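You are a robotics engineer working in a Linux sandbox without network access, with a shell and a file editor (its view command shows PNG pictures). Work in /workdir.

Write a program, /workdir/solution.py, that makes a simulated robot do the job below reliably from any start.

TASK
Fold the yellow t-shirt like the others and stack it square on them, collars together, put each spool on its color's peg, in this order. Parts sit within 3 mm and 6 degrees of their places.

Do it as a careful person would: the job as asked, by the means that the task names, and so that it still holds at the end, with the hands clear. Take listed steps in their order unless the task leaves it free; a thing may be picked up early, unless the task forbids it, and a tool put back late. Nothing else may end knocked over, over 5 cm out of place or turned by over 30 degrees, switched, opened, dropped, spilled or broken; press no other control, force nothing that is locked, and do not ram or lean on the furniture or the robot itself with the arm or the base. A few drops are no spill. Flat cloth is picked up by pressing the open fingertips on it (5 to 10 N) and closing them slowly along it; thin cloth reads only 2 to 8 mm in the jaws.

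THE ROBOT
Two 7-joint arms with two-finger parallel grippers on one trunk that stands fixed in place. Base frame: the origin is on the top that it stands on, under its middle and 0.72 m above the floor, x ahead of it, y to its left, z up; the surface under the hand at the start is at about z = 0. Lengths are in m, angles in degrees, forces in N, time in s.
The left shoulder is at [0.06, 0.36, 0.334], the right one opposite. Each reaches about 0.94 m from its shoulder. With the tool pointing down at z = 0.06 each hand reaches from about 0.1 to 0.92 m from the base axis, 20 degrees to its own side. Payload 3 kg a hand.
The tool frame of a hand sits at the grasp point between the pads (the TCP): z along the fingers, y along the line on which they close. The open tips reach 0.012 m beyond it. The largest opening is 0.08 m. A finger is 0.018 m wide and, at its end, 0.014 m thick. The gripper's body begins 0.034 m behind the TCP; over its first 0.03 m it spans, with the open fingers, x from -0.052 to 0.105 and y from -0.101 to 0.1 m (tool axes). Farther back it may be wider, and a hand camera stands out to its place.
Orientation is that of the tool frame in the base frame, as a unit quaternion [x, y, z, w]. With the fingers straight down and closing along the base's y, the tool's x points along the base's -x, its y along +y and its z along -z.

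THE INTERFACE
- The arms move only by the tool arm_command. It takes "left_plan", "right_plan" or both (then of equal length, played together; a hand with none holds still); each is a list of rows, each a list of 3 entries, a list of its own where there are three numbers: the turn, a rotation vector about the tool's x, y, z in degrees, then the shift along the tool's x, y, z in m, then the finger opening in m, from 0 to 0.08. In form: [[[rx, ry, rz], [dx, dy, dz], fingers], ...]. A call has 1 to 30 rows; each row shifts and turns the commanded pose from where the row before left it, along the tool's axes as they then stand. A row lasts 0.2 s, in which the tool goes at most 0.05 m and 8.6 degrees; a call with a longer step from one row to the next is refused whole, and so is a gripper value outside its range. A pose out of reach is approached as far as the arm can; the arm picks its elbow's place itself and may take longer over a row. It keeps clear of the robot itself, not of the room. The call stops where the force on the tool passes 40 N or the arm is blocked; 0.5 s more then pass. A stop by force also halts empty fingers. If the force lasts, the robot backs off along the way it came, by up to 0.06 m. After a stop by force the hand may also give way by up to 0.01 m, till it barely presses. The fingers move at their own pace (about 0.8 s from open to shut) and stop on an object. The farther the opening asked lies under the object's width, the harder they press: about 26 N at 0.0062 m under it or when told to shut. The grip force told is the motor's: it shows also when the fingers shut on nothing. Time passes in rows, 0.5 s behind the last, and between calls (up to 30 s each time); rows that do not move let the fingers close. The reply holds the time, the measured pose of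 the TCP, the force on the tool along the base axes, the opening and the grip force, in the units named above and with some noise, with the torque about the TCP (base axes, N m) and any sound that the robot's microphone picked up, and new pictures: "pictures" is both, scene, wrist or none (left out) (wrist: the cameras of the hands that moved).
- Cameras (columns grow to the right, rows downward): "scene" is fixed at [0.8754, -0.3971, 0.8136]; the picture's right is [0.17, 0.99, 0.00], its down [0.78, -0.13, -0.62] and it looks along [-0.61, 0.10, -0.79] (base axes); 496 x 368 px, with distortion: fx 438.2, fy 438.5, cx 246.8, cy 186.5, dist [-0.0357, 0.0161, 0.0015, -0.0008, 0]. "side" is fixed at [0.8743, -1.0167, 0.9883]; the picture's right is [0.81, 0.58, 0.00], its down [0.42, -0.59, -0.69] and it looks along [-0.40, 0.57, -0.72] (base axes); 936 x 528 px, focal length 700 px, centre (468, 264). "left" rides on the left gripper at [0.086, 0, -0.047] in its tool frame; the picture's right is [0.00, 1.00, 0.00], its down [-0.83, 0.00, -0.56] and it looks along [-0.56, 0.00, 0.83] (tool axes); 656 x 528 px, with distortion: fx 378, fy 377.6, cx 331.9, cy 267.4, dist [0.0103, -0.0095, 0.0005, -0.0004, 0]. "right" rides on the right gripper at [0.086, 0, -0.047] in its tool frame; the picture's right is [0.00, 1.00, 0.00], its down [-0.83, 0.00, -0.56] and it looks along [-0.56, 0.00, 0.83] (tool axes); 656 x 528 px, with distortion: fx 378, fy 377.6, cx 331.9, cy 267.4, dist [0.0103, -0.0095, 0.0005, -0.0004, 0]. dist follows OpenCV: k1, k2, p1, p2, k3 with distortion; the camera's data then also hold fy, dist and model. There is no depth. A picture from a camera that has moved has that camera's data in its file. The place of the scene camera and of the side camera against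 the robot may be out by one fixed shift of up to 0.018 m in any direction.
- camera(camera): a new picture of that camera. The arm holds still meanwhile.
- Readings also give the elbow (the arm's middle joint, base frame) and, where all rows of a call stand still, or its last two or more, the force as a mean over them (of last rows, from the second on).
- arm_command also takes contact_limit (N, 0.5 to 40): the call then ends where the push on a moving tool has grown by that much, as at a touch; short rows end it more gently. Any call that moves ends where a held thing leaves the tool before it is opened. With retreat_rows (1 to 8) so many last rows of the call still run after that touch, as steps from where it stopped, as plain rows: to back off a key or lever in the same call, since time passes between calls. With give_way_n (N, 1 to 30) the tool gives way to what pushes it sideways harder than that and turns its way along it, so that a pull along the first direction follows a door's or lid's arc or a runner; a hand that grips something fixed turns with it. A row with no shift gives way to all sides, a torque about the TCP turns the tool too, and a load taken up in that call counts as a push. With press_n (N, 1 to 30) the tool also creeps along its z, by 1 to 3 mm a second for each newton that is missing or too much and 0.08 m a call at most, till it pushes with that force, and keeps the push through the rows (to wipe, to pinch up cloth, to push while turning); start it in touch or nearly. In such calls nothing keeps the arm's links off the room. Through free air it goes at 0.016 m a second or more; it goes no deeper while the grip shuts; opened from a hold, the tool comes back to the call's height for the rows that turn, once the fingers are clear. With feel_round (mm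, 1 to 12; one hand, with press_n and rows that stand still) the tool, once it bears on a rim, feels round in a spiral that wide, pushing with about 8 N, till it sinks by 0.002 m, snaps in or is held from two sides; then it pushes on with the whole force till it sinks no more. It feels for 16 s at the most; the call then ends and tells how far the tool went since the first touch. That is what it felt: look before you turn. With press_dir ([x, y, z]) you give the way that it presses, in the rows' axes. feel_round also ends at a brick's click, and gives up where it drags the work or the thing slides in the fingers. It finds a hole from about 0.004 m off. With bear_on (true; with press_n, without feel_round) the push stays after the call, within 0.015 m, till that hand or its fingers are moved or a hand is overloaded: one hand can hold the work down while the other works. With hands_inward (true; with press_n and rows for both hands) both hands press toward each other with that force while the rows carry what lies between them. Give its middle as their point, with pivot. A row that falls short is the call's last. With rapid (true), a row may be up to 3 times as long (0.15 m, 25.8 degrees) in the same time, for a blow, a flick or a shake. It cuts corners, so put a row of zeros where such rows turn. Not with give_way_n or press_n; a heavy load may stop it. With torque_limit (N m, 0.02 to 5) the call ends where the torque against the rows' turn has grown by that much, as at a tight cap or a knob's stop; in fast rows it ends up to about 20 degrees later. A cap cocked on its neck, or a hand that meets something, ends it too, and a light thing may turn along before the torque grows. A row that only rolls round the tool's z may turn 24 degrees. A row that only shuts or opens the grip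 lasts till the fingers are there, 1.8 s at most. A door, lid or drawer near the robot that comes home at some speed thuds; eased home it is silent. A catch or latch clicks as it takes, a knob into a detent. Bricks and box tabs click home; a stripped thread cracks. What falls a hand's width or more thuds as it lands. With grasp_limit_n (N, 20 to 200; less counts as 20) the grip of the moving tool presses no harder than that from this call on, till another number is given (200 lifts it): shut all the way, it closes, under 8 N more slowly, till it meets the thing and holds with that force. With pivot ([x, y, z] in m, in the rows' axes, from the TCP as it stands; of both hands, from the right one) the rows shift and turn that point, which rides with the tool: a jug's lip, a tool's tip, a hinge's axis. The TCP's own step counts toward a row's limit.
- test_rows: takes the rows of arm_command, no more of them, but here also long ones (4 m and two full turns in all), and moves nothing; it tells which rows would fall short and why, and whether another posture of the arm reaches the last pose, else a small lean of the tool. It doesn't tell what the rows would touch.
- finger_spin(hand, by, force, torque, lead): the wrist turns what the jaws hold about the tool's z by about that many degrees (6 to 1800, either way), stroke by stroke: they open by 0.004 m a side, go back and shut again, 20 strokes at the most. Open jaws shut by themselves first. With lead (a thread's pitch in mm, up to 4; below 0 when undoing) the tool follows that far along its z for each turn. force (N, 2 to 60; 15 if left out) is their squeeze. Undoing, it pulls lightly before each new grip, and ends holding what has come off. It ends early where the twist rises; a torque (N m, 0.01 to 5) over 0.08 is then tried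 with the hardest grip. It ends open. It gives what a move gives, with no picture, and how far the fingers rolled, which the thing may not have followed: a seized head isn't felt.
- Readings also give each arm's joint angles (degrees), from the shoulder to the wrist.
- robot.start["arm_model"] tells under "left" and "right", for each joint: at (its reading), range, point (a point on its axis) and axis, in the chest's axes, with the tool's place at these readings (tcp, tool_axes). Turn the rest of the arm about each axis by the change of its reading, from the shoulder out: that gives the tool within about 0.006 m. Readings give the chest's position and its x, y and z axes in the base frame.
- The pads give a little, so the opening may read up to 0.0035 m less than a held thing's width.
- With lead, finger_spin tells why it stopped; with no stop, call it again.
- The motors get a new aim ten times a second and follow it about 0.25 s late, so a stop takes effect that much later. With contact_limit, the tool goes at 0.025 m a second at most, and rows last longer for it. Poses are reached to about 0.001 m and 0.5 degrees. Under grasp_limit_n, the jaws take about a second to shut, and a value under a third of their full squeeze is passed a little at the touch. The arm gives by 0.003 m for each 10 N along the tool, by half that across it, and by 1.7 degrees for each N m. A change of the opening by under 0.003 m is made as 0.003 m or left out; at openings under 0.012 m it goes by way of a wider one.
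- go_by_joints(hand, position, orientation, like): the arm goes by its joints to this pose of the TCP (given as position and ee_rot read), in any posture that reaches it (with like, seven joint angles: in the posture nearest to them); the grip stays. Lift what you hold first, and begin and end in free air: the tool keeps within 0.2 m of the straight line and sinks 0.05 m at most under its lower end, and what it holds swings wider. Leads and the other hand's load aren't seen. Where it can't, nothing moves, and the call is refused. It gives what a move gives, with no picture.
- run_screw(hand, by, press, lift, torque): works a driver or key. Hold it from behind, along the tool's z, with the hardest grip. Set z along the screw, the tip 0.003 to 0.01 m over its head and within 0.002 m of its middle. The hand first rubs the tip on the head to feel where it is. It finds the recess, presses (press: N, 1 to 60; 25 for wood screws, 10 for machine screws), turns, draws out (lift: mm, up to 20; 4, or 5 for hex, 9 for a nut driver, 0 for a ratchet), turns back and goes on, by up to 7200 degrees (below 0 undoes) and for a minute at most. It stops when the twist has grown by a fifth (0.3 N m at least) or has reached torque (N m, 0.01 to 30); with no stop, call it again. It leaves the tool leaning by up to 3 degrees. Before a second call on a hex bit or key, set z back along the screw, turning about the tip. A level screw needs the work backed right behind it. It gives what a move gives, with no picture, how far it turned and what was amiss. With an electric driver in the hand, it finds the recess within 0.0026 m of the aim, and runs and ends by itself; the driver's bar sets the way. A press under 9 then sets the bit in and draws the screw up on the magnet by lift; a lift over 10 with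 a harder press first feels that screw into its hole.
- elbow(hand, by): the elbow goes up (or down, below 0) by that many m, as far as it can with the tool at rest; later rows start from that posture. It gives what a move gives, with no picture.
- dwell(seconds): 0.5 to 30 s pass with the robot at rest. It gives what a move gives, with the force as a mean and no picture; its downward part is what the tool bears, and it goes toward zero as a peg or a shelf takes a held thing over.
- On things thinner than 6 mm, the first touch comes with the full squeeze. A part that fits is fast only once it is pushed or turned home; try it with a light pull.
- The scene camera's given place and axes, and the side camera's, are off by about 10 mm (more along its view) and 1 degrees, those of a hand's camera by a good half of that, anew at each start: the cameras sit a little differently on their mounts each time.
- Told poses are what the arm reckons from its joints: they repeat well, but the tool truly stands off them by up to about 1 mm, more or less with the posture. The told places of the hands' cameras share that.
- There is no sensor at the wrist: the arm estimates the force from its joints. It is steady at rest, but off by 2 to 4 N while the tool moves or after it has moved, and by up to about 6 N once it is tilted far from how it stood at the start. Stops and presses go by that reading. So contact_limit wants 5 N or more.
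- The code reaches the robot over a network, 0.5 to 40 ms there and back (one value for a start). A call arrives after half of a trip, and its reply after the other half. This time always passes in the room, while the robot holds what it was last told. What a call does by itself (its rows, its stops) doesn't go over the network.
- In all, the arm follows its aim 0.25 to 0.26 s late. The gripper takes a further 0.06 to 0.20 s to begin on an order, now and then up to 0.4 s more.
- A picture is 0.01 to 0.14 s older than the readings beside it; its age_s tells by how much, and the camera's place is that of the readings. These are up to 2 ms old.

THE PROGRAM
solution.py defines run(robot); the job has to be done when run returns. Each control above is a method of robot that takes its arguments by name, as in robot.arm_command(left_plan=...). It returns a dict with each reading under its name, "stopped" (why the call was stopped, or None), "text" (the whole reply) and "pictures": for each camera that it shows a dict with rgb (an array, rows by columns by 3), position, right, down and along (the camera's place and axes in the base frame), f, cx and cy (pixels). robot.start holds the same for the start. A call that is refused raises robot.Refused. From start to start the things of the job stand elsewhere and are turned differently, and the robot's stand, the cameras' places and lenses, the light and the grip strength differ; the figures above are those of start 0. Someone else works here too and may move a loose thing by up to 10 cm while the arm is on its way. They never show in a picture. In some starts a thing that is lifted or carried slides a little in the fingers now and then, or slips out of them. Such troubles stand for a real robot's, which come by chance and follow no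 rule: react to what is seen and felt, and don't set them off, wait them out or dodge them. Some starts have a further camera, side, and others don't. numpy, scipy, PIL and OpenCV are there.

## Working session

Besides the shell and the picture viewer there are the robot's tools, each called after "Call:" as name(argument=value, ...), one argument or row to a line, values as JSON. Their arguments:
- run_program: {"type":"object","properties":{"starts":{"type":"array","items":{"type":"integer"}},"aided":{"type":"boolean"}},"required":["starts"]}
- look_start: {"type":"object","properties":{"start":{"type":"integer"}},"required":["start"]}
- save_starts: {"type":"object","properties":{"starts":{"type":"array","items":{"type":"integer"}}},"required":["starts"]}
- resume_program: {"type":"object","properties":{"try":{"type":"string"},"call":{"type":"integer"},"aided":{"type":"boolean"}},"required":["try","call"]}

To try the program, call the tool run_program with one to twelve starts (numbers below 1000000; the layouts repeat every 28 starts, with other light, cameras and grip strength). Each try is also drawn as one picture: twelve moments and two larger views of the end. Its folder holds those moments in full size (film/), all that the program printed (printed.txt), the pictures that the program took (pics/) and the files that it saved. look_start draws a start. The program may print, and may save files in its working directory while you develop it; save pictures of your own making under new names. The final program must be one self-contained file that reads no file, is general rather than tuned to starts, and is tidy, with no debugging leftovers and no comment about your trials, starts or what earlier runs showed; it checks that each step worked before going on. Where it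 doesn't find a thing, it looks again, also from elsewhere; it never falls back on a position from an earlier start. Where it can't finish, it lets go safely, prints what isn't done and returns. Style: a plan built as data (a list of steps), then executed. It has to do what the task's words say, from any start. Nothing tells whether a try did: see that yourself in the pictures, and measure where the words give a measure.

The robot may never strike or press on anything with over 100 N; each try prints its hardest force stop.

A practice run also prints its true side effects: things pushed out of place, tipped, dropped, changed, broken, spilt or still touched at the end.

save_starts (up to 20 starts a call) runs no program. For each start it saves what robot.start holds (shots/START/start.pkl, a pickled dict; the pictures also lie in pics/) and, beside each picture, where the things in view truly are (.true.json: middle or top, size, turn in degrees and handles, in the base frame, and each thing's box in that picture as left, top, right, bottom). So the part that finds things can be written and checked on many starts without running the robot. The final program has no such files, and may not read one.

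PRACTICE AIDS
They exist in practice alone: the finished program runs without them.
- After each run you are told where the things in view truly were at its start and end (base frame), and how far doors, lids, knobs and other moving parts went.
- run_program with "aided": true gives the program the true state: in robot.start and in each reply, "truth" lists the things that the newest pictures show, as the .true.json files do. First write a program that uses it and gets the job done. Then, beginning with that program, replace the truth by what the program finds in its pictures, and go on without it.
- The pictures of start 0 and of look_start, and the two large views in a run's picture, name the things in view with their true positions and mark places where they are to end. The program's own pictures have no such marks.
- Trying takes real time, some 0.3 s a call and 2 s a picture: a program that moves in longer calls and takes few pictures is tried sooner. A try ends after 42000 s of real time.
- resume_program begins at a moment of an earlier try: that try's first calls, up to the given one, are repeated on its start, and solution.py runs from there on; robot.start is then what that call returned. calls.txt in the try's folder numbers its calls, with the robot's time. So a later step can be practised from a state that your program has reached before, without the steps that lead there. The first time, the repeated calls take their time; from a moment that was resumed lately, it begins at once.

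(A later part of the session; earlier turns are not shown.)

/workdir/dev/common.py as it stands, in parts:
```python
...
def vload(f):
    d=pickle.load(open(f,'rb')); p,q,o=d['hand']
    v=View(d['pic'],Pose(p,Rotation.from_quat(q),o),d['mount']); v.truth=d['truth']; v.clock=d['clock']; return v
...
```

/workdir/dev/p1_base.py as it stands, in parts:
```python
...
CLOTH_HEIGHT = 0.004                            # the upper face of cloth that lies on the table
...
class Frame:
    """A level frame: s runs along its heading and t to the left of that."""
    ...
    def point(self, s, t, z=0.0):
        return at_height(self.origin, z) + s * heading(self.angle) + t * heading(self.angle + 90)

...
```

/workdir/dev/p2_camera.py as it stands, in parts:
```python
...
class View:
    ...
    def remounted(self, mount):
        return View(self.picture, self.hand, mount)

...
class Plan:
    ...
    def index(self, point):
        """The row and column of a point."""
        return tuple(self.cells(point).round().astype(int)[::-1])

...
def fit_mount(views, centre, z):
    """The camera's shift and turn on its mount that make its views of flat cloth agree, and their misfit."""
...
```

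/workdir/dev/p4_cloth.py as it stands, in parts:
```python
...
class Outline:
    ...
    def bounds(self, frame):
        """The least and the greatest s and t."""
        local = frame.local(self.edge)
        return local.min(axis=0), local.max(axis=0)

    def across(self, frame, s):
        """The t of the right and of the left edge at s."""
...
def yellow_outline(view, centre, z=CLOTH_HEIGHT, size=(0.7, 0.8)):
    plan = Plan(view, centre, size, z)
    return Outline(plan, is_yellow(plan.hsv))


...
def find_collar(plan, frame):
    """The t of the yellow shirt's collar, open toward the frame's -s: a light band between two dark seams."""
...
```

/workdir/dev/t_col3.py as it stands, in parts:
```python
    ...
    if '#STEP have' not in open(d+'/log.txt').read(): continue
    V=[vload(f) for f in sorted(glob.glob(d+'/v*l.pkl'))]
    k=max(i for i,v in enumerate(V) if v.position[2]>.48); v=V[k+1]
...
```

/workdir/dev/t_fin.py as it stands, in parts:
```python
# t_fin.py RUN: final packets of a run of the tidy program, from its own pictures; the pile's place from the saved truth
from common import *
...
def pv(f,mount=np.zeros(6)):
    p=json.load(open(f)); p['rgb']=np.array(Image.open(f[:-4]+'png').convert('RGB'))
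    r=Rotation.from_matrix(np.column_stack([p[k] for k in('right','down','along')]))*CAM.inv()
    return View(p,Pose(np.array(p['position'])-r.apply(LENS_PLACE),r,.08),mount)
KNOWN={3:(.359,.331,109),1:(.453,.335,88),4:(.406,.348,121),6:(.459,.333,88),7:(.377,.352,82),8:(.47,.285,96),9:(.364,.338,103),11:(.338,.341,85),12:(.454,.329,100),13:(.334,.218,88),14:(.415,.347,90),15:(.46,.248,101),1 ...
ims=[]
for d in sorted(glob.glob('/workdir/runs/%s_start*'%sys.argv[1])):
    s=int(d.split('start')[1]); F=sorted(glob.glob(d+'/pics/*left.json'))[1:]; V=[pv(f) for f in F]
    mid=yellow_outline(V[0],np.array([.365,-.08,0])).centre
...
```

View /workdir/pics/a.png

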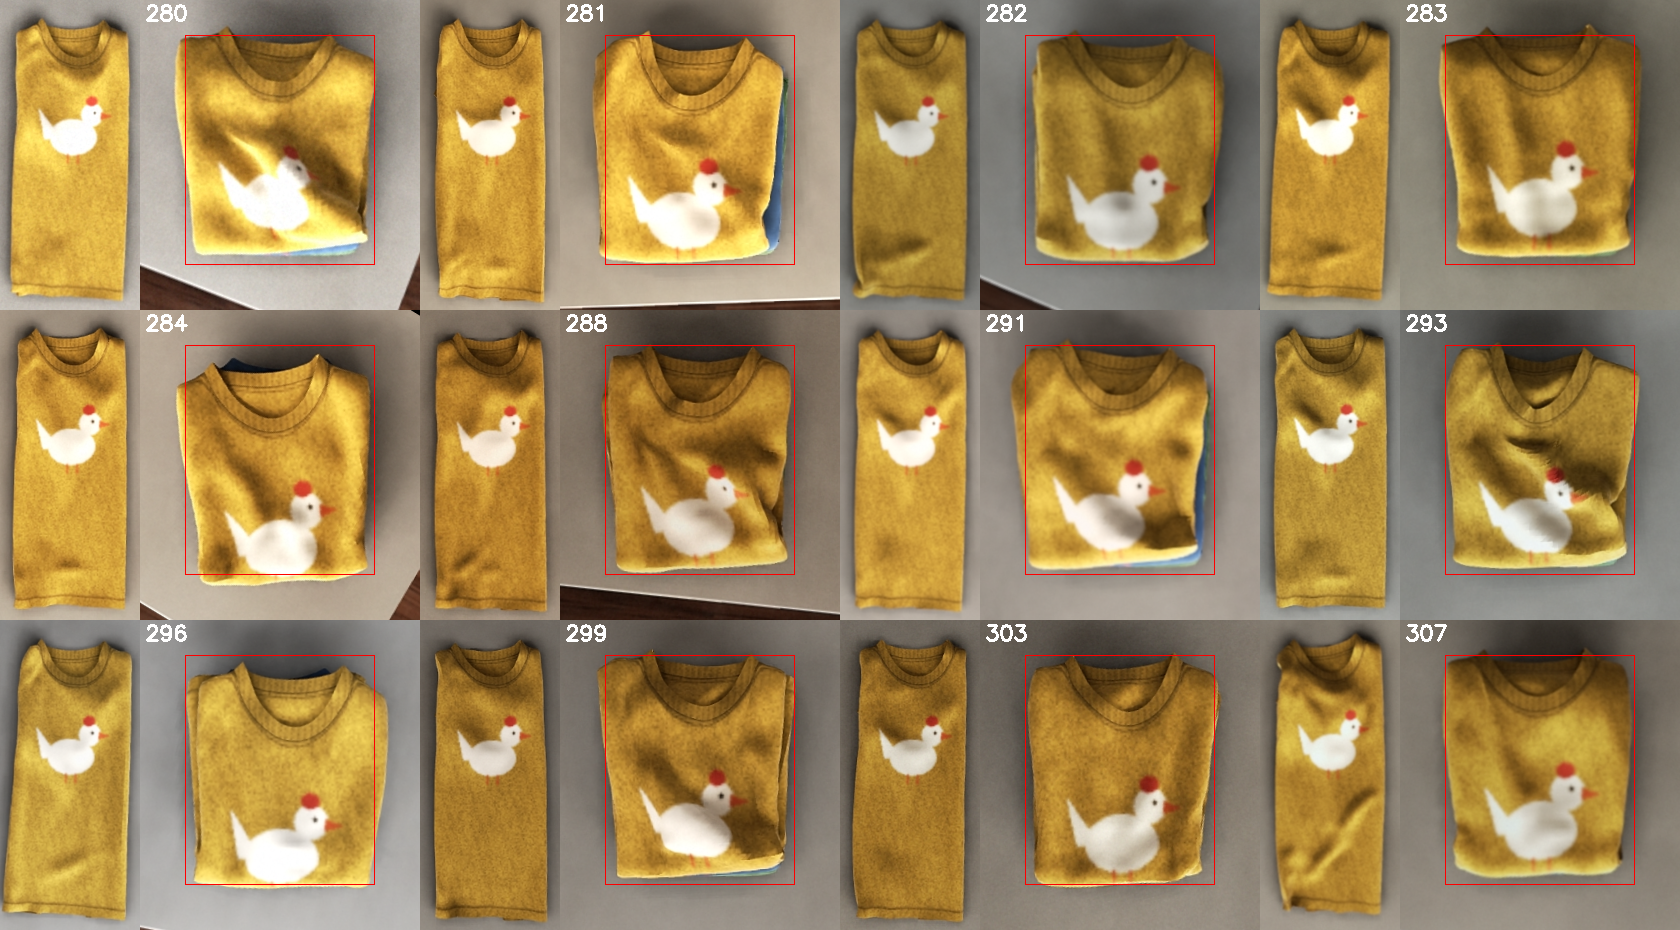

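```bash
cd /workdir/dev; cat > t_str.py <<'EOF'
# t_str.py RUN...: the collar on the strip (seen) against the strip's middle line, and on the packet as laid
from common import *
import json
from PIL import Image
src=open('t_fin.py').read(); exec(src[src.index('CAM='):src.index('ims=[]')])
for run in sys.argv[1:]:
    A=[]
    for d in sorted(glob.glob('/workdir/runs/%s_start*'%run)):
        s=int(d.split('start')[1]); K=sorted(glob.glob(d+'/v*l.pkl'))
        if K: V=[vload(f) for f in K]
        else:
            V=[pv(f) for f in sorted(glob.glob(d+'/pics/*left.json'))[1:]]
            m,_=fit_mount(V[1:5],yellow_outline(V[0],np.array([.365,-.08,0])).centre+[.035,0,0],CLOTH_HEIGHT); V=[v.remounted(m) for v in V]
        k=max(i for i,v in enumerate(V) if v.position[2]>.48); st,v=V[k],V[k+1]
        o=yellow_outline(st,np.array([.365,-.05,0])); f=Frame(np.array([.14,o.centre[1],0]),0); (c,_),(h,_)=o.bounds(f)
        near,far=(f.point(q,np.mean(o.across(f,q))) for q in(c+.05,h-.04)); g=Frame(near,math.degrees(math.atan2(far[1]-near[1],far[0]-near[0])))
        x,y,a=KNOWN[s%28]; p=Frame(np.array([x,y,0]),a-90); o2=yellow_outline(v,p.origin,.056,(.5,.5))
        try: A.append([find_collar(o.plan,g),np.ptp(o.across(g,0)),np.ptp(o.across(g,.35)),find_collar(o2.plan,p),np.mean(o2.across(p,-.06)),np.mean(o2.across(p,.08))])
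        except NotSeen as e: print(s,e)
    A=np.array(A)*1000; print(run,'strip collar, w collar, w hem | packet collar, mid near, mid far'); print(A.mean(0).round(1),A.std(0).round(1)); print(A[:,0].round(),A[:,3].round(),sep='\n')
EOF
python t_str.py 033 035 036 037
```

```text
033 strip collar, w collar, w hem | packet collar, mid near, mid far
[  2.5 175.6 179.8   2.7   0.5   0.8] [ 3.7  6.7  3.5 15.1  7.   2.9]
[ 4.  0.  2. 11.  0.  7. -1.  1. -1.  3.  5. -3.]
[ 11.   2. -23. -14.  18.  34. -12.  -3.  13.  13.   2.  -7.]
035 strip collar, w collar, w hem | packet collar, mid near, mid far
[  2.1 171.2 176.8  -3.4  -1.9   1.4] [ 2.2  3.   4.3 13.   5.   1.6]
[ 6.  3.  3.  0.  1.  3.  1.  3. -3.  5.  0.  2.]
[  8. -17.   6. -22.   5.  -8. -17.  -5.   4.  25.  -7. -12.]
036 strip collar, w collar, w hem | packet collar, mid near, mid far
[  5.5 173.4 177.4   3.2  -2.1   1.3] [ 3.5  2.7 17.2 13.1  5.8  2.2]
[11.  6.  5. 10.  5.  7.  3.  6. -0. 10.  1.  3.]
[ 24.  14. -15.  16.  17.  11. -16.   8.   1.  -3.  -9. -11.]
037 strip collar, w collar, w hem | packet collar, mid near, mid far
[  4.  170.6 175.1  12.9   3.3   0.5] [ 3.3  4.4  7.8 11.9  4.4  3. ]
[ 8.  6.  2.  0.  3.  9.  6. -0.  0.  7.  7. -0.]
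[ 31.  23.  11.   1. -11.  20.  23.  22.  14.  18.   6.  -3.]
```

```bash
cd /workdir; ls dev; cat dev/p5_fold.py
```

```text
col.pkl
common.py
dbg.py
dbg2.py
dry.py
dry2.py
e1.py
e10.py
e11.py
e12.py
e13.py
e14.py
e15.py
e16.py
e17.py
e18.py
e19.py
e2.py
e20.py
e21.py
e3.py
e4.py
e5.py
e6.py
e7.py
e8.py
e9.py
ed.py
ids.py
kin.py
layouts.py
lib0.py
mkstates.py
mounts.pkl
old
p1_base.py
p2_camera.py
p3_rig.py
p4_cloth.py
p5_fold.py
p6_parts.py
p7_spools.py
p8_run.py
piles.py
states.py
t_a.py
t_a1.py
t_a2.py
t_a3.py
t_b.py
t_b1.py
t_b2.py
t_b3.py
t_b4.py
t_c.py
t_cal.py
t_ch.py
t_col.py
t_col2.py
t_col3.py
t_d.py
t_e.py
t_f.py
t_f1.py
t_f2.py
t_f3.py
t_fin.py
t_g.py
t_h.py
t_hem.py
t_i.py
t_j.py
t_k.py
t_l.py
t_lay.py
t_m.py
t_n.py
t_neck.py
t_nu.py
t_o.py
t_opt.py
t_p.py
t_pk.py
t_pk2.py
t_post.py
t_q.py
t_r.py
t_s.py
t_side.py
t_sn.py
t_sn2.py
t_str.py
t_t.py
t_tw.py
t_u.py
t_v.py
t_w.py
t_x.py
t_y.py
t_z.py
tu.pkl
tv.pkl
vis0.py
xp.py


# ---------------------------------------------------------------- folding

REST = {"left": Pose(np.array([0.45, 0.38, 0.32]), down(0, 20), FULL_OPENING),
        "right": Pose(np.array([0.47, -0.50, 0.30]), down(0, 20), FULL_OPENING)}
SIDES = {"left": 1, "right": -1}
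PRESS = 7.0                 # N on the cloth while it is pinched up
LAYER = 0.0007              # the least that a layer of cloth adds to the opening
BITE = 0.028                # how much of an edge goes into the jaws
SLEEVE_BITE = 0.038         # both layers of a sleeve must be held, or it opens like a tube when it is laid over
LANDING_HEIGHT = 0.04       # a fold is let go this high, so that the hand's body stays over the spools
STRIP_SHIFT = 0.045         # the strip is made this far left of the shirt's middle, away from the spools
STRIP_HOLD = 0.043          # the hands take the strip this far to either side of its middle
STRIP_LEAN = 34.0           # side by side on the strip, the hands lean apart this much for the wrists to have room
HEM_INSET = 0.018           # the hem is to end this far short of the collar's tips, hidden under the shoulders
CREEP = 0.015               # the folded shirt comes to lie this far beyond where its ends are set down
NEAR_PITCH = {"left": 12.0, "right": 0.0}       # the left hand works at the collar, close to its own shoulder
UNROLL = {"left": 0.002, "right": 0.017}        # the first flap unrolls by this much when the shirt is turned over
BEND = {"left": 0.005, "right": 0.014}          # the second fold's bend takes up this much cloth


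@dataclass
class Job:
    """What is known of the scene."""
    rig: Rig
    middle: np.ndarray = None
    shirt: Shirt = None
    pile: Pile = None
    outline: Outline = None
    pegs: list = ()
    spools: dict = field(default_factory=dict)
    missed_grips: list = field(default_factory=list)

    def cloth(self):
        """The yellow shirt's outline on the table; it is looked at anew after each touch."""
        if self.outline is None:
            self.rig.move({"right": [REST["right"]]})
            self.outline = self.rig.search("left", lookouts(self.middle, 0.53),
                                           lambda view: yellow_outline(view, self.middle).whole())
< truncated lines 206-232 >
...ew: yellow_outline(view, ahead).centre)


def learn_mount(job, hand):
    """Work out how the hand's camera sits on its mount, from views of the spread shirt."""
    rig, spot = job.rig, job.middle + [0.035, 0, 0]
    rig.move({other: [REST[other]] for other in HANDS if other != hand})
    views = []
    for yaw, pitch, away in ((0, 25, 0.45), (35, 20, 0.27), (0, 0, 0.24), (-80, 15, 0.25)):
        rig.attempt({hand: [aimed_at(spot, away, down(yaw * SIDES[hand], pitch))]})
        views.append(rig.look(hand))
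    mount, misfit = fit_mount(views, spot, CLOTH_HEIGHT)
    rig.move({hand: [REST[hand]]})
    if misfit > 0.0006:
        raise StepFailed("the views of the shirt do not agree")
    rig.mounts[hand] = mount


def measure_pile(job):
    rig, beside, job.outline = job.rig, job.middle + [0.03, 0.38, 0], None
    centre = rig.search("left", lookouts(beside, 0.45), lambda view: pile_outline(view, beside, 0.04).centre)
    rig.attempt({"left": [overlooking(centre - [0, 0.15, 0], 0.38)]})
    aslant = rig.look("left")
    job.pile = rig.search("left", lookouts(centre, 0.38),
                          lambda view: find_pile(view, centre, level_of(aslant, view, centre)))


def measure_shirt(job):
    job.shirt = job.rig.search("left", lookouts(job.middle, 0.53), lambda view: find_shirt(view, job.middle))
    job.middle = job.shirt.frame.point(job.shirt.length / 2, 0)


def check_hold(rig, hands):
    empty = [hand for hand in hands if rig.pose(hand).opening < 0.001]
    if empty:
        raise StepFailed(f"the {empty[0]} hand has no cloth")


def gather(rig, holds, slide):
    """Press the open fingertips on the cloth at the holds and shut them, sliding by that much meanwhile."""
    rig.move({hand: [hold] for hand, hold in holds.items()})
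    for _ in range(4):
        rig.move({hand: [Pose()] * 5 for hand in holds}, press_n=PRESS)
        if all(rig.bearing_force(hand) > 0.7 * PRESS for hand in holds):
            break
    shares = np.linspace(0, 1, 6)[1:]
    rig.attempt({hand: [rig.shifted(hand, share * slide + 1e-5 * UP, hold.opening + share * (0.012 - hold.opening))
                        for share in shares] for hand, hold in holds.items()}, press_n=PRESS)
    shut = [Pose(opening=0.0), Pose(), Pose()]
    if rig.attempt({hand: [rig.shifted(hand, 0.003 * UP)] + shut for hand in holds}):
        rig.move(dict.fromkeys(holds, shut))


def pinch(job, holds, layers, slide, aside):
    """Pinch the cloth up at the holds. A hand that gets too few layers tries again, moved aside by its shift."""
    rig, job.outline = job.rig, None
    gather(rig, holds, slide)
    for attempt in (1, 2):
        thin = {hand: replace(hold, position=hold.position + attempt * aside[hand])
                for hand, hold in holds.items() if rig.pose(hand).opening < layers * LAYER}
        if thin:
            rig.move({hand: [Pose(opening=hold.opening)] for hand, hold in thin.items()})
            rig.move({hand: [raised(hold, 0.01)] for hand, hold in thin.items()})
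            gather(rig, thin, slide)
    check_hold(rig, holds)


@dataclass
class Nip:
    """How a hand takes the shirt's left edge at (s, t): with that much of it in the jaws, and at that pitch."""
    s: float
    t: float
    bite: float
    pitch: float = 0.0


def pinch_left_edge(job, nips, layers, roll=0):
    """Pinch the shirt's left edge; returns the t at which each hand then holds it."""
    frame, opening, holds, approaches = job.shirt.frame, 0.042, {}, {}
    for hand, nip in nips.items():
        off_pile = np.abs(job.pile.frame.local(frame.point(nip.s, nip.t))) - [job.pile.length / 2, job.pile.width / 2]
        outer_finger = nip.t + min(opening - nip.bite, np.linalg.norm(np.maximum(off_pile, 0)) - 0.032)
        holds[hand] = tip_at(frame.point(nip.s, outer_finger - opening / 2, 0.007),
                             down(frame.angle, nip.pitch, roll), opening)
        stages = [(0.07, NEAR_PITCH[hand]), (0.025, (NEAR_PITCH[hand] + nip.pitch) / 2)]
        approaches[hand] = [replace(raised(holds[hand], height), rotation=down(frame.angle, pitch, roll))
                            for height, pitch in stages]
    job.rig.move(approaches)
    inward = -heading(frame.angle + 90)
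    pinch(job, holds, layers, (opening - 0.012) / 2 * inward, dict.fromkeys(holds, 0.003 * inward))
    return {hand: frame.local(job.rig.pose(hand).position)[1] for hand in holds}


@dataclass
class Swing:
    """One hand's part in a fold: it holds the cloth at s, that far from the fold's line at t."""
    s: float
    line: float
    radius: float


def swing_paths(frame, swings, stages):
    return {hand: [tip_at(frame.point(swing.s, swing.line + out * swing.radius, max(up * swing.radius, LANDING_HEIGHT)),
                          down(frame.angle, pitch[hand == "right"], roll)) for out, up, pitch, roll in stages]
            for hand, swing in swings.items()}


# The stages of a swing: way left of the line and height (both in radii), the left and right hand's pitch, and roll.
RISE = [(0.55, 0.6, (10, 6), 0), (0, 0.95, (5, 12), 0)]
DRAG = [(0.52, 0.85, (26, 0), 0), (0, 0.95, (18, 0), -12)]
FALL = [(-0.6, 0.6, (5, 12), 10), (-0.9, 0, (5, 12), 20)]


def land(job, swings):
    """Bring the held edge down to the right of the fold's line, let it go and draw the fingers on and up."""
    rig, frame = job.rig, job.shirt.frame
    rig.move(swing_paths(frame, swings, FALL), step=0.025)
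    check_hold(rig, swings)
    onward = -0.035 * heading(frame.angle + 90)
    rig.move({hand: [Pose(opening=0.03), rig.shifted(hand, onward + 0.01 * UP),
                     replace(rig.shifted(hand, onward + 0.08 * UP), rotation=down(0, 8))] for hand in swings},
             step=0.025)


def loose_edges(job):
    """Where the left edge still lies beyond the first fold's line, by the hand that takes it there."""
    shirt, outline = job.shirt, job.cloth()
    stations = {"left": (shirt.sleeve_s + 0.022, SLEEVE_BITE), "right": (shirt.length - 0.023, BITE)}
    nips = {hand: Nip(s, outline.across(shirt.frame, s)[1], bite) for hand, (s, bite) in stations.items()}
    return {hand: nip for hand, nip in nips.items() if nip.t > job.pile.width / 2 + 0.03}


def fold_side_in(job):
    nips = loose_edges(job)
    if nips:
        held = pinch_left_edge(job, nips, layers=2)
        lines = {hand: job.pile.width / 2 - UNROLL[hand] for hand in HANDS}
        swings = {hand: Swing(nip.s, lines[hand], max(held[hand] - lines[hand], 0.02)) for hand, nip in nips.items()}
        job.rig.move(swing_paths(job.shirt.frame, swings, RISE), step=0.025)
        check_hold(job.rig, swings)
        land(job, swings)
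    if loose_edges(job):
        raise StepFailed("the left side is not folded in")


def right_edges(job, outlines):
    """The t of the right sleeve's tip (by the left hand's outline) and of the right side near the hem."""
    shirt = job.shirt
    sleeve = shirt.frame.local(outlines["left"].edge)
    return {"left": sleeve[sleeve[:, 0] < shirt.length / 2, 1].min(),
            "right": outlines["right"].across(shirt.frame, shirt.length - 0.04)[0]}


def turn_over(job):
    """Lift the folded left edge, draw the shirt to the left and lay it face up on its right side."""
    rig, shirt, frame, outline = job.rig, job.shirt, job.shirt.frame, job.cloth()
    stations = {"left": 0.07, "right": shirt.length - 0.033}
    reaches = {"left": shirt.sleeve_reach, "right": shirt.half_width}
    flaps = {hand: reach - job.pile.width / 2 - BEND[hand] for hand, reach in reaches.items()}
    before = right_edges(job, dict.fromkeys(HANDS, outline))
    nips = {hand: Nip(s, outline.across(frame, s)[1], BITE, NEAR_PITCH[hand]) for hand, s in stations.items()}
    held = pinch_left_edge(job, nips, layers=4, roll=-3)
    swings = {hand: Swing(s, STRIP_SHIFT + job.pile.width / 2, held[hand] - before[hand] - flaps[hand])
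              for hand, s in stations.items()}
    rig.move({hand: [rig.shifted(hand, 0.04 * UP)] + path for hand, path in swing_paths(frame, swings, DRAG).items()},
             step=0.03)
    check_hold(rig, HANDS)
    after = right_edges(job, {hand: yellow_outline(rig.look(hand), job.middle) for hand in HANDS})
    for hand, swing in swings.items():
        swing.line = after[hand] + flaps[hand]
    land(job, swings)


def is_strip(job):
    stations = np.linspace(0.12, 0.88, 12) * job.shirt.length
    return all(np.ptp(job.cloth().across(job.shirt.frame, s)) < job.pile.width + 0.05 for s in stations)


def fold_other_side_in(job):
    if not is_strip(job):
        turn_over(job)
    if not is_strip(job):
        raise StepFailed("the right side is not folded in")


def strip_frame(job):
    """The frame along the middle of the folded strip, from its collar end, and the strip's length."""
    outline, frame = job.cloth(), job.shirt.frame
    (collar, _), (hem, _) = outline.bounds(frame)
    near, far = (frame.point(s, np.mean(outline.across(frame, s))) for s in (collar + 0.05, hem - 0.04))
    frame = Frame(near, math.degrees(math.atan2(far[1] - near[1], far[0] - near[0])))
    (collar, _), (hem, _) = outline.bounds(frame)
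    return Frame(frame.point(collar, 0), frame.angle), hem - collar


def crosswise(angle, hand, out=STRIP_LEAN, back=0.0):
    """The jaws close along that heading; the wrist leans outward, and the fingers back toward the collar."""
    return down(angle - 90 * SIDES[hand], -out, -back * SIDES[hand])


def lift_strip(job):
    """Pinch the strip's middle and peel it off the table; returns how far out each hand holds it, and its hang.

    The jaws begin wide open, so that they gather the sleeves' lower edges too and these cannot swing out."""
    def over(hand, s, t, z, back=0.0, opening=None):
        return tip_at(frame.point(s, SIDES[hand] * t, z), crosswise(frame.angle, hand, back=back), opening)

    def rise(hand, t):
        stages = [(0.3, 0.5 * hang), (0.9, 0.9 * hang), (1.0, job.pile.height + hang + 0.035)]
        return [over(hand, middle - 0.1 * share, t, z, 20 * share) for share, z in stages]

    rig, (frame, length) = job.rig, strip_frame(job)
    middle, leftward = (length + HEM_INSET) / 2, heading(frame.angle + 90)
    hang = middle - FULL_OPENING / 2
    holds = {hand: over(hand, middle, STRIP_HOLD, 0.014, opening=FULL_OPENING) for hand in HANDS}
    rig.move({hand: [over(hand, middle, 0.2, 0.17)] for hand in HANDS})
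    rig.move({hand: [raised(hold, 0.07)] for hand, hold in holds.items()})
    if not rig.can_follow({hand: [hold] + rise(hand, STRIP_HOLD) for hand, hold in holds.items()}):
        raise StepFailed("the arms could not lift the strip from these postures")
    pinch(job, holds, 8, np.zeros(3), {hand: 0.008 * side * leftward for hand, side in SIDES.items()})
    rig.move({hand: [rig.shifted(hand, 0.03 * UP)] for hand in HANDS}, step=0.02)
    check_hold(rig, HANDS)
    spread = {hand: abs(frame.local(fingertips(rig.pose(hand)))[1]) + 0.002 for hand in HANDS}
    rig.attempt({hand: rise(hand, spread[hand]) for hand in HANDS}, step=0.03)
    return spread, hang


def laying_paths(job, spread, hang):
    """Paths within reach that touch the hanging ends down at the pile's collar end and lay the fold at its other end.

    Their last two poses are for the opened fingers: they stroke the pinched fold flat, and rise. The hands lean and
    twist only as much as they must: at first to keep off the left shoulder, at last for the right arm's reach."""
    def path(hand, out, last_back):
        dip = 0.025 * abs(math.sin(math.radians(last_back)))        # of the lower finger, once they are open
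        return [tip_at(pile.frame.point(first + s, SIDES[hand] * spread[hand], pile.height + z + share * dip),
                       crosswise(pile.frame.angle + (1 - share) * twist, hand, out, back + share * (last_back - back)))
                for s, z, share in stages]

    pile, first = job.pile, -job.pile.length / 2 - CREEP
    stages = [(-0.003, hang + 0.035, 0), (0.002, hang, 0), (0.5 * hang, 0.62 * hang, 0.5), (hang - 0.008, 0.036, 1),
              (hang - 0.006, 0.03, 1), (hang + 0.05, 0.027, 1), (hang + 0.06, 0.11, 1)]
    beginnings = [(20, 0), (35, 0), (35, -24), (50, -24), (65, -24), (0, 0)]
    right_leans = [(STRIP_LEAN, 0), (STRIP_LEAN, -20), (40, -15), (45, -30)]
    for (back, twist), right_lean in itertools.product(beginnings, right_leans):
        paths = {"left": path("left", STRIP_LEAN, 0), "right": path("right", *right_lean)}
        if job.rig.can_follow(paths):
            return paths
    raise StepFailed("the pile is out of reach")


def stack(job):
    """Lift the strip by its middle and lay it, folded in half, on the pile."""
    rig = job.rig
    if not is_strip(job):
        raise Blocked("the shirt no longer lies folded into a strip")
    spread, hang = lift_strip(job)
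    for _ in range(3):
        paths = laying_paths(job, spread, hang)
        if not rig.attempt({hand: path[:1] + [Pose()] * 3 for hand, path in paths.items()}, step=0.03):
            break
    check_hold(rig, HANDS)
    if rig.attempt({hand: path[1:-2] for hand, path in paths.items()}, step=0.025):
        rig.attempt({hand: path[-4:-2] for hand, path in paths.items()}, step=0.025)
    rig.attempt({hand: [Pose(opening=0.03)] + path[-2:] for hand, path in paths.items()}, step=0.015)
    rig.attempt({hand: [tip_at(job.pile.frame.point(0.06, side * 0.16, 0.22), down(-45 * side, 0), 0.03)]
                 for hand, side in SIDES.items()})


def inspect_stack(job):
    """How far the folded shirt's edges lie off the pile's at the most, and the t of its collar."""
    def find(view):
        outline = yellow_outline(view, centre, pile.height + 0.02, (0.5, 0.5)).whole()
        corners = np.outer([-0.5, 0.5], [pile.length, pile.width])
        return np.abs(outline.bounds(pile.frame) - corners).max(), find_collar(outline.plan, pile.frame)

    pile, centre = job.pile, job.pile.frame.origin
    return job.rig.search("left", lookouts(centre, 0.45), find)


def stroke_collar_in(job, collar):
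    """Draw the folded shirt's upper half sideways with the open fingertips; it follows them part of the way."""
    rig, pile = job.rig, job.pile
    touch = tip_at(pile.frame.point(-0.035, collar / 2, pile.height + 0.018), down(pile.frame.angle, 25), 0.06)
    stroke = np.clip(-1.3 * collar, -0.04, 0.04) * heading(pile.frame.angle + 90)
    rig.move({"left": [raised(touch, 0.08), raised(touch, 0.035)]})
    rig.attempt({"left": [touch]}, contact_limit=6)
    rig.attempt({"left": [rig.shifted("left", stroke), Pose(), Pose()]}, step=0.005)
    rig.move({"left": [rig.shifted("left", 0.06 * UP)]}, step=0.02)


def square_up(job):
    rest_hands(job)
    off_edges, collar = inspect_stack(job)
    if abs(collar) > 0.018:
        stroke_collar_in(job, collar)
        off_edges, collar = inspect_stack(job)
    if max(off_edges, abs(collar)) > 0.025:
        raise StepFailed("the folded shirt is not square on the pile")
```

```bash
cd /workdir; cat dev/p8_run.py; cat dev/t_fin.py; cat dev/t_str.py; cat mk.sh; ls
```

```text
# ---------------------------------------------------------------- the plan

@dataclass
class Step:
    """One step of the plan. Its action checks its own result; after a failure, recover makes ready to try again."""
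    name: str
    action: Callable
    recover: Callable
    attempts: int = 2
    arguments: tuple = ()


LOOKING = [
    Step("find the yellow shirt", locate_shirt, rest_hands),
    Step("calibrate the right camera", learn_mount, rest_hands, arguments=("right",)),
    Step("find the pegs", measure_pegs, rest_hands),
    Step("calibrate the left camera", learn_mount, rest_hands, arguments=("left",)),
    Step("measure the pile", measure_pile, rest_hands),
    Step("measure the shirt", measure_shirt, rest_hands),
]
FOLDING = [
    Step("fold the shirt's left side in", fold_side_in, lay_cloth_down, attempts=4),
    Step("fold the shirt's right side in", fold_other_side_in, lay_cloth_down),
    Step("measure the pile again", measure_pile, rest_hands),
    Step("lay the shirt folded on the pile", stack, lay_cloth_down, attempts=3),
    Step("have the shirt square on the pile", square_up, rest_hands),
]
LEAVING = [Step("take the hands away", rest_hands, rest_hands)]


def spool_steps(job):
    return [Step(f"put the {peg.name(palest(job.pegs))} spool on its peg", put_on_peg, put_spool_away,
                 attempts=6, arguments=(peg,)) for peg in job.pegs]


def perform(job, step):
    """Try a step till it works; returns whether it did."""
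    troubles = (StepFailed, job.rig.robot.Refused)
    for attempt in range(1, step.attempts + 1):
        try:
            step.action(job, *step.arguments)
            return True
        except troubles as trouble:
            blocked = isinstance(trouble, Blocked)
            print(f"{step.name}, attempt {attempt}: {trouble}")
        try:
            step.recover(job)
        except troubles as trouble:
            print(f"{step.name}, recovery: {trouble}")
        if blocked:
            break
    return False


def execute(job, steps):
    """Perform steps that build on each other; returns those that are left undone."""
    return list(itertools.dropwhile(lambda step: perform(job, step), steps))


def run(robot):
    job = Job(Rig(robot))
    undone = execute(job, LOOKING + FOLDING)
    postponed = [step for step in spool_steps(job) if not perform(job, step)]
    undone += [step for step in postponed + LEAVING if not perform(job, step)]
    for step in undone:
        print("Not done:", step.name)
    if not job.pegs:
        print("Not done: put the spools on their pegs")
# t_fin.py RUN: final packets of a run of the tidy program, from its own pictures; the pile's place from the saved truth
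from common import *
import json
from PIL import Image
CAM=Rotation.from_matrix(np.column_stack([[0,1,0],[-.83,0,-.56],[-.56,0,.83]]))
def pv(f,mount=np.zeros(6)):
    p=json.load(open(f)); p['rgb']=np.array(Image.open(f[:-4]+'png').convert('RGB'))
    r=Rotation.from_matrix(np.column_stack([p[k] for k in('right','down','along')]))*CAM.inv()
    return View(p,Pose(np.array(p['position'])-r.apply(LENS_PLACE),r,.08),mount)
KNOWN={3:(.359,.331,109),1:(.453,.335,88),4:(.406,.348,121),6:(.459,.333,88),7:(.377,.352,82),8:(.47,.285,96),9:(.364,.338,103),11:(.338,.341,85),12:(.454,.329,100),13:(.334,.218,88),14:(.415,.347,90),15:(.46,.248,101),16:(.421,.309,101),17:(.364,.351,62),18:(.399,.258,68),20:(.384,.323,103),21:(.334,.243,113),22:(.369,.363,95),23:(.357,.238,77),24:(.444,.345,78),25:(.371,.242,79),26:(.417,.331,68),27:(.416,.326,100),0:(.449,.257,111),2:(.431,.283,113),5:(.467,.276,90),19:(.36,.234,88),10:(.36,.34,97)}
ims=[]
for d in sorted(glob.glob('/workdir/runs/%s_start*'%sys.argv[1])):
    s=int(d.split('start')[1]); F=sorted(glob.glob(d+'/pics/*left.json'))[1:]; V=[pv(f) for f in F]
    mid=yellow_outline(V[0],np.array([.365,-.08,0])).centre
    m,mis=fit_mount(V[1:5],mid+[.035,0,0],CLOTH_HEIGHT)
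    V=[v.remounted(m) for v in V]; k=max(i for i,v in enumerate(V) if v.position[2]>.48); st,v=V[k],V[-1]
    x,y,a=KNOWN[s%28]; f=Frame(np.array([x,y,0]),a-90)
    ss,tt=np.mgrid[-150:160:1,-140:140:1]*.001
    im=v.sample(f.point(ss[...,None],tt[...,None],0.058))[0].copy()
    P=lambda s_,t_:(int((t_+.14)/.001),int((s_+.15)/.001))
    cv2.rectangle(im,P(-.1145,-.0945),P(.1145,.0945),(255,0,0),1); cv2.putText(im,str(s),(5,20),0,.7,(255,255,255),2)
    o=yellow_outline(v,f.origin,.056,(.5,.5)); lo,hi=o.bounds(f)
    c=yellow_outline(st,np.array([.365,-.05,0])).centre
    ims.append(np.hstack([Plan(st,[.365,c[1]],(.496,.224),.004,.0016).rgb,im]))
    cols=[round(find_collar(yellow_outline(w,f.origin,.056,(.5,.5)).plan,f)*1000) for w in V[k+1:]]
    print(s,'mis %.4f'%mis,'edges s %3.0f %3.0f t %3.0f %3.0f'%(lo[0]*1000+114.5,hi[0]*1000-114.5,lo[1]*1000+94.5,hi[1]*1000-94.5),'size %3.0f %3.0f'%tuple((hi-lo)*1000-[229,189]),'w',[round(np.ptp(o.across(f,x))*1000) for x in(-.06,0,.08)],'collar',cols)
while len(ims)%4: ims.append(0*ims[0])
cv2.imwrite('../pics/a.png',np.vstack([np.hstack(ims[i:i+4]) for i in range(0,len(ims),4)])[...,::-1])
# t_str.py RUN...: the collar on the strip (seen) against the strip's middle line, and on the packet as laid
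from common import *
import json
from PIL import Image
src=open('t_fin.py').read(); exec(src[src.index('CAM='):src.index('ims=[]')])
for run in sys.argv[1:]:
    A=[]
    for d in sorted(glob.glob('/workdir/runs/%s_start*'%run)):
        s=int(d.split('start')[1]); K=sorted(glob.glob(d+'/v*l.pkl'))
        if K: V=[vload(f) for f in K]
        else:
            V=[pv(f) for f in sorted(glob.glob(d+'/pics/*left.json'))[1:]]
            m,_=fit_mount(V[1:5],yellow_outline(V[0],np.array([.365,-.08,0])).centre+[.035,0,0],CLOTH_HEIGHT); V=[v.remounted(m) for v in V]
        k=max(i for i,v in enumerate(V) if v.position[2]>.48); st,v=V[k],V[k+1]
        o=yellow_outline(st,np.array([.365,-.05,0])); f=Frame(np.array([.14,o.centre[1],0]),0); (c,_),(h,_)=o.bounds(f)
        near,far=(f.point(q,np.mean(o.across(f,q))) for q in(c+.05,h-.04)); g=Frame(near,math.degrees(math.atan2(far[1]-near[1],far[0]-near[0])))
        x,y,a=KNOWN[s%28]; p=Frame(np.array([x,y,0]),a-90); o2=yellow_outline(v,p.origin,.056,(.5,.5))
        try: A.append([find_collar(o.plan,g),np.ptp(o.across(g,0)),np.ptp(o.across(g,.35)),find_collar(o2.plan,p),np.mean(o2.across(p,-.06)),np.mean(o2.across(p,.08))])
        except NotSeen as e: print(s,e)
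    A=np.array(A)*1000; print(run,'strip collar, w collar, w hem | packet collar, mid near, mid far'); print(A.mean(0).round(1),A.std(0).round(1)); print(A[:,0].round(),A[:,3].round(),sep='\n')
#!/bin/bash
# mk.sh extra... : parts + dev extras -> solution.py
cd /workdir/dev; cat p[1-8]_*.py "$@" > ../solution.py; python -m py_compile ../solution.py
__pycache__
dev
lint.py
mk.sh
mont.py
pics
runs
shots
solution.py
start0
truth.py
```

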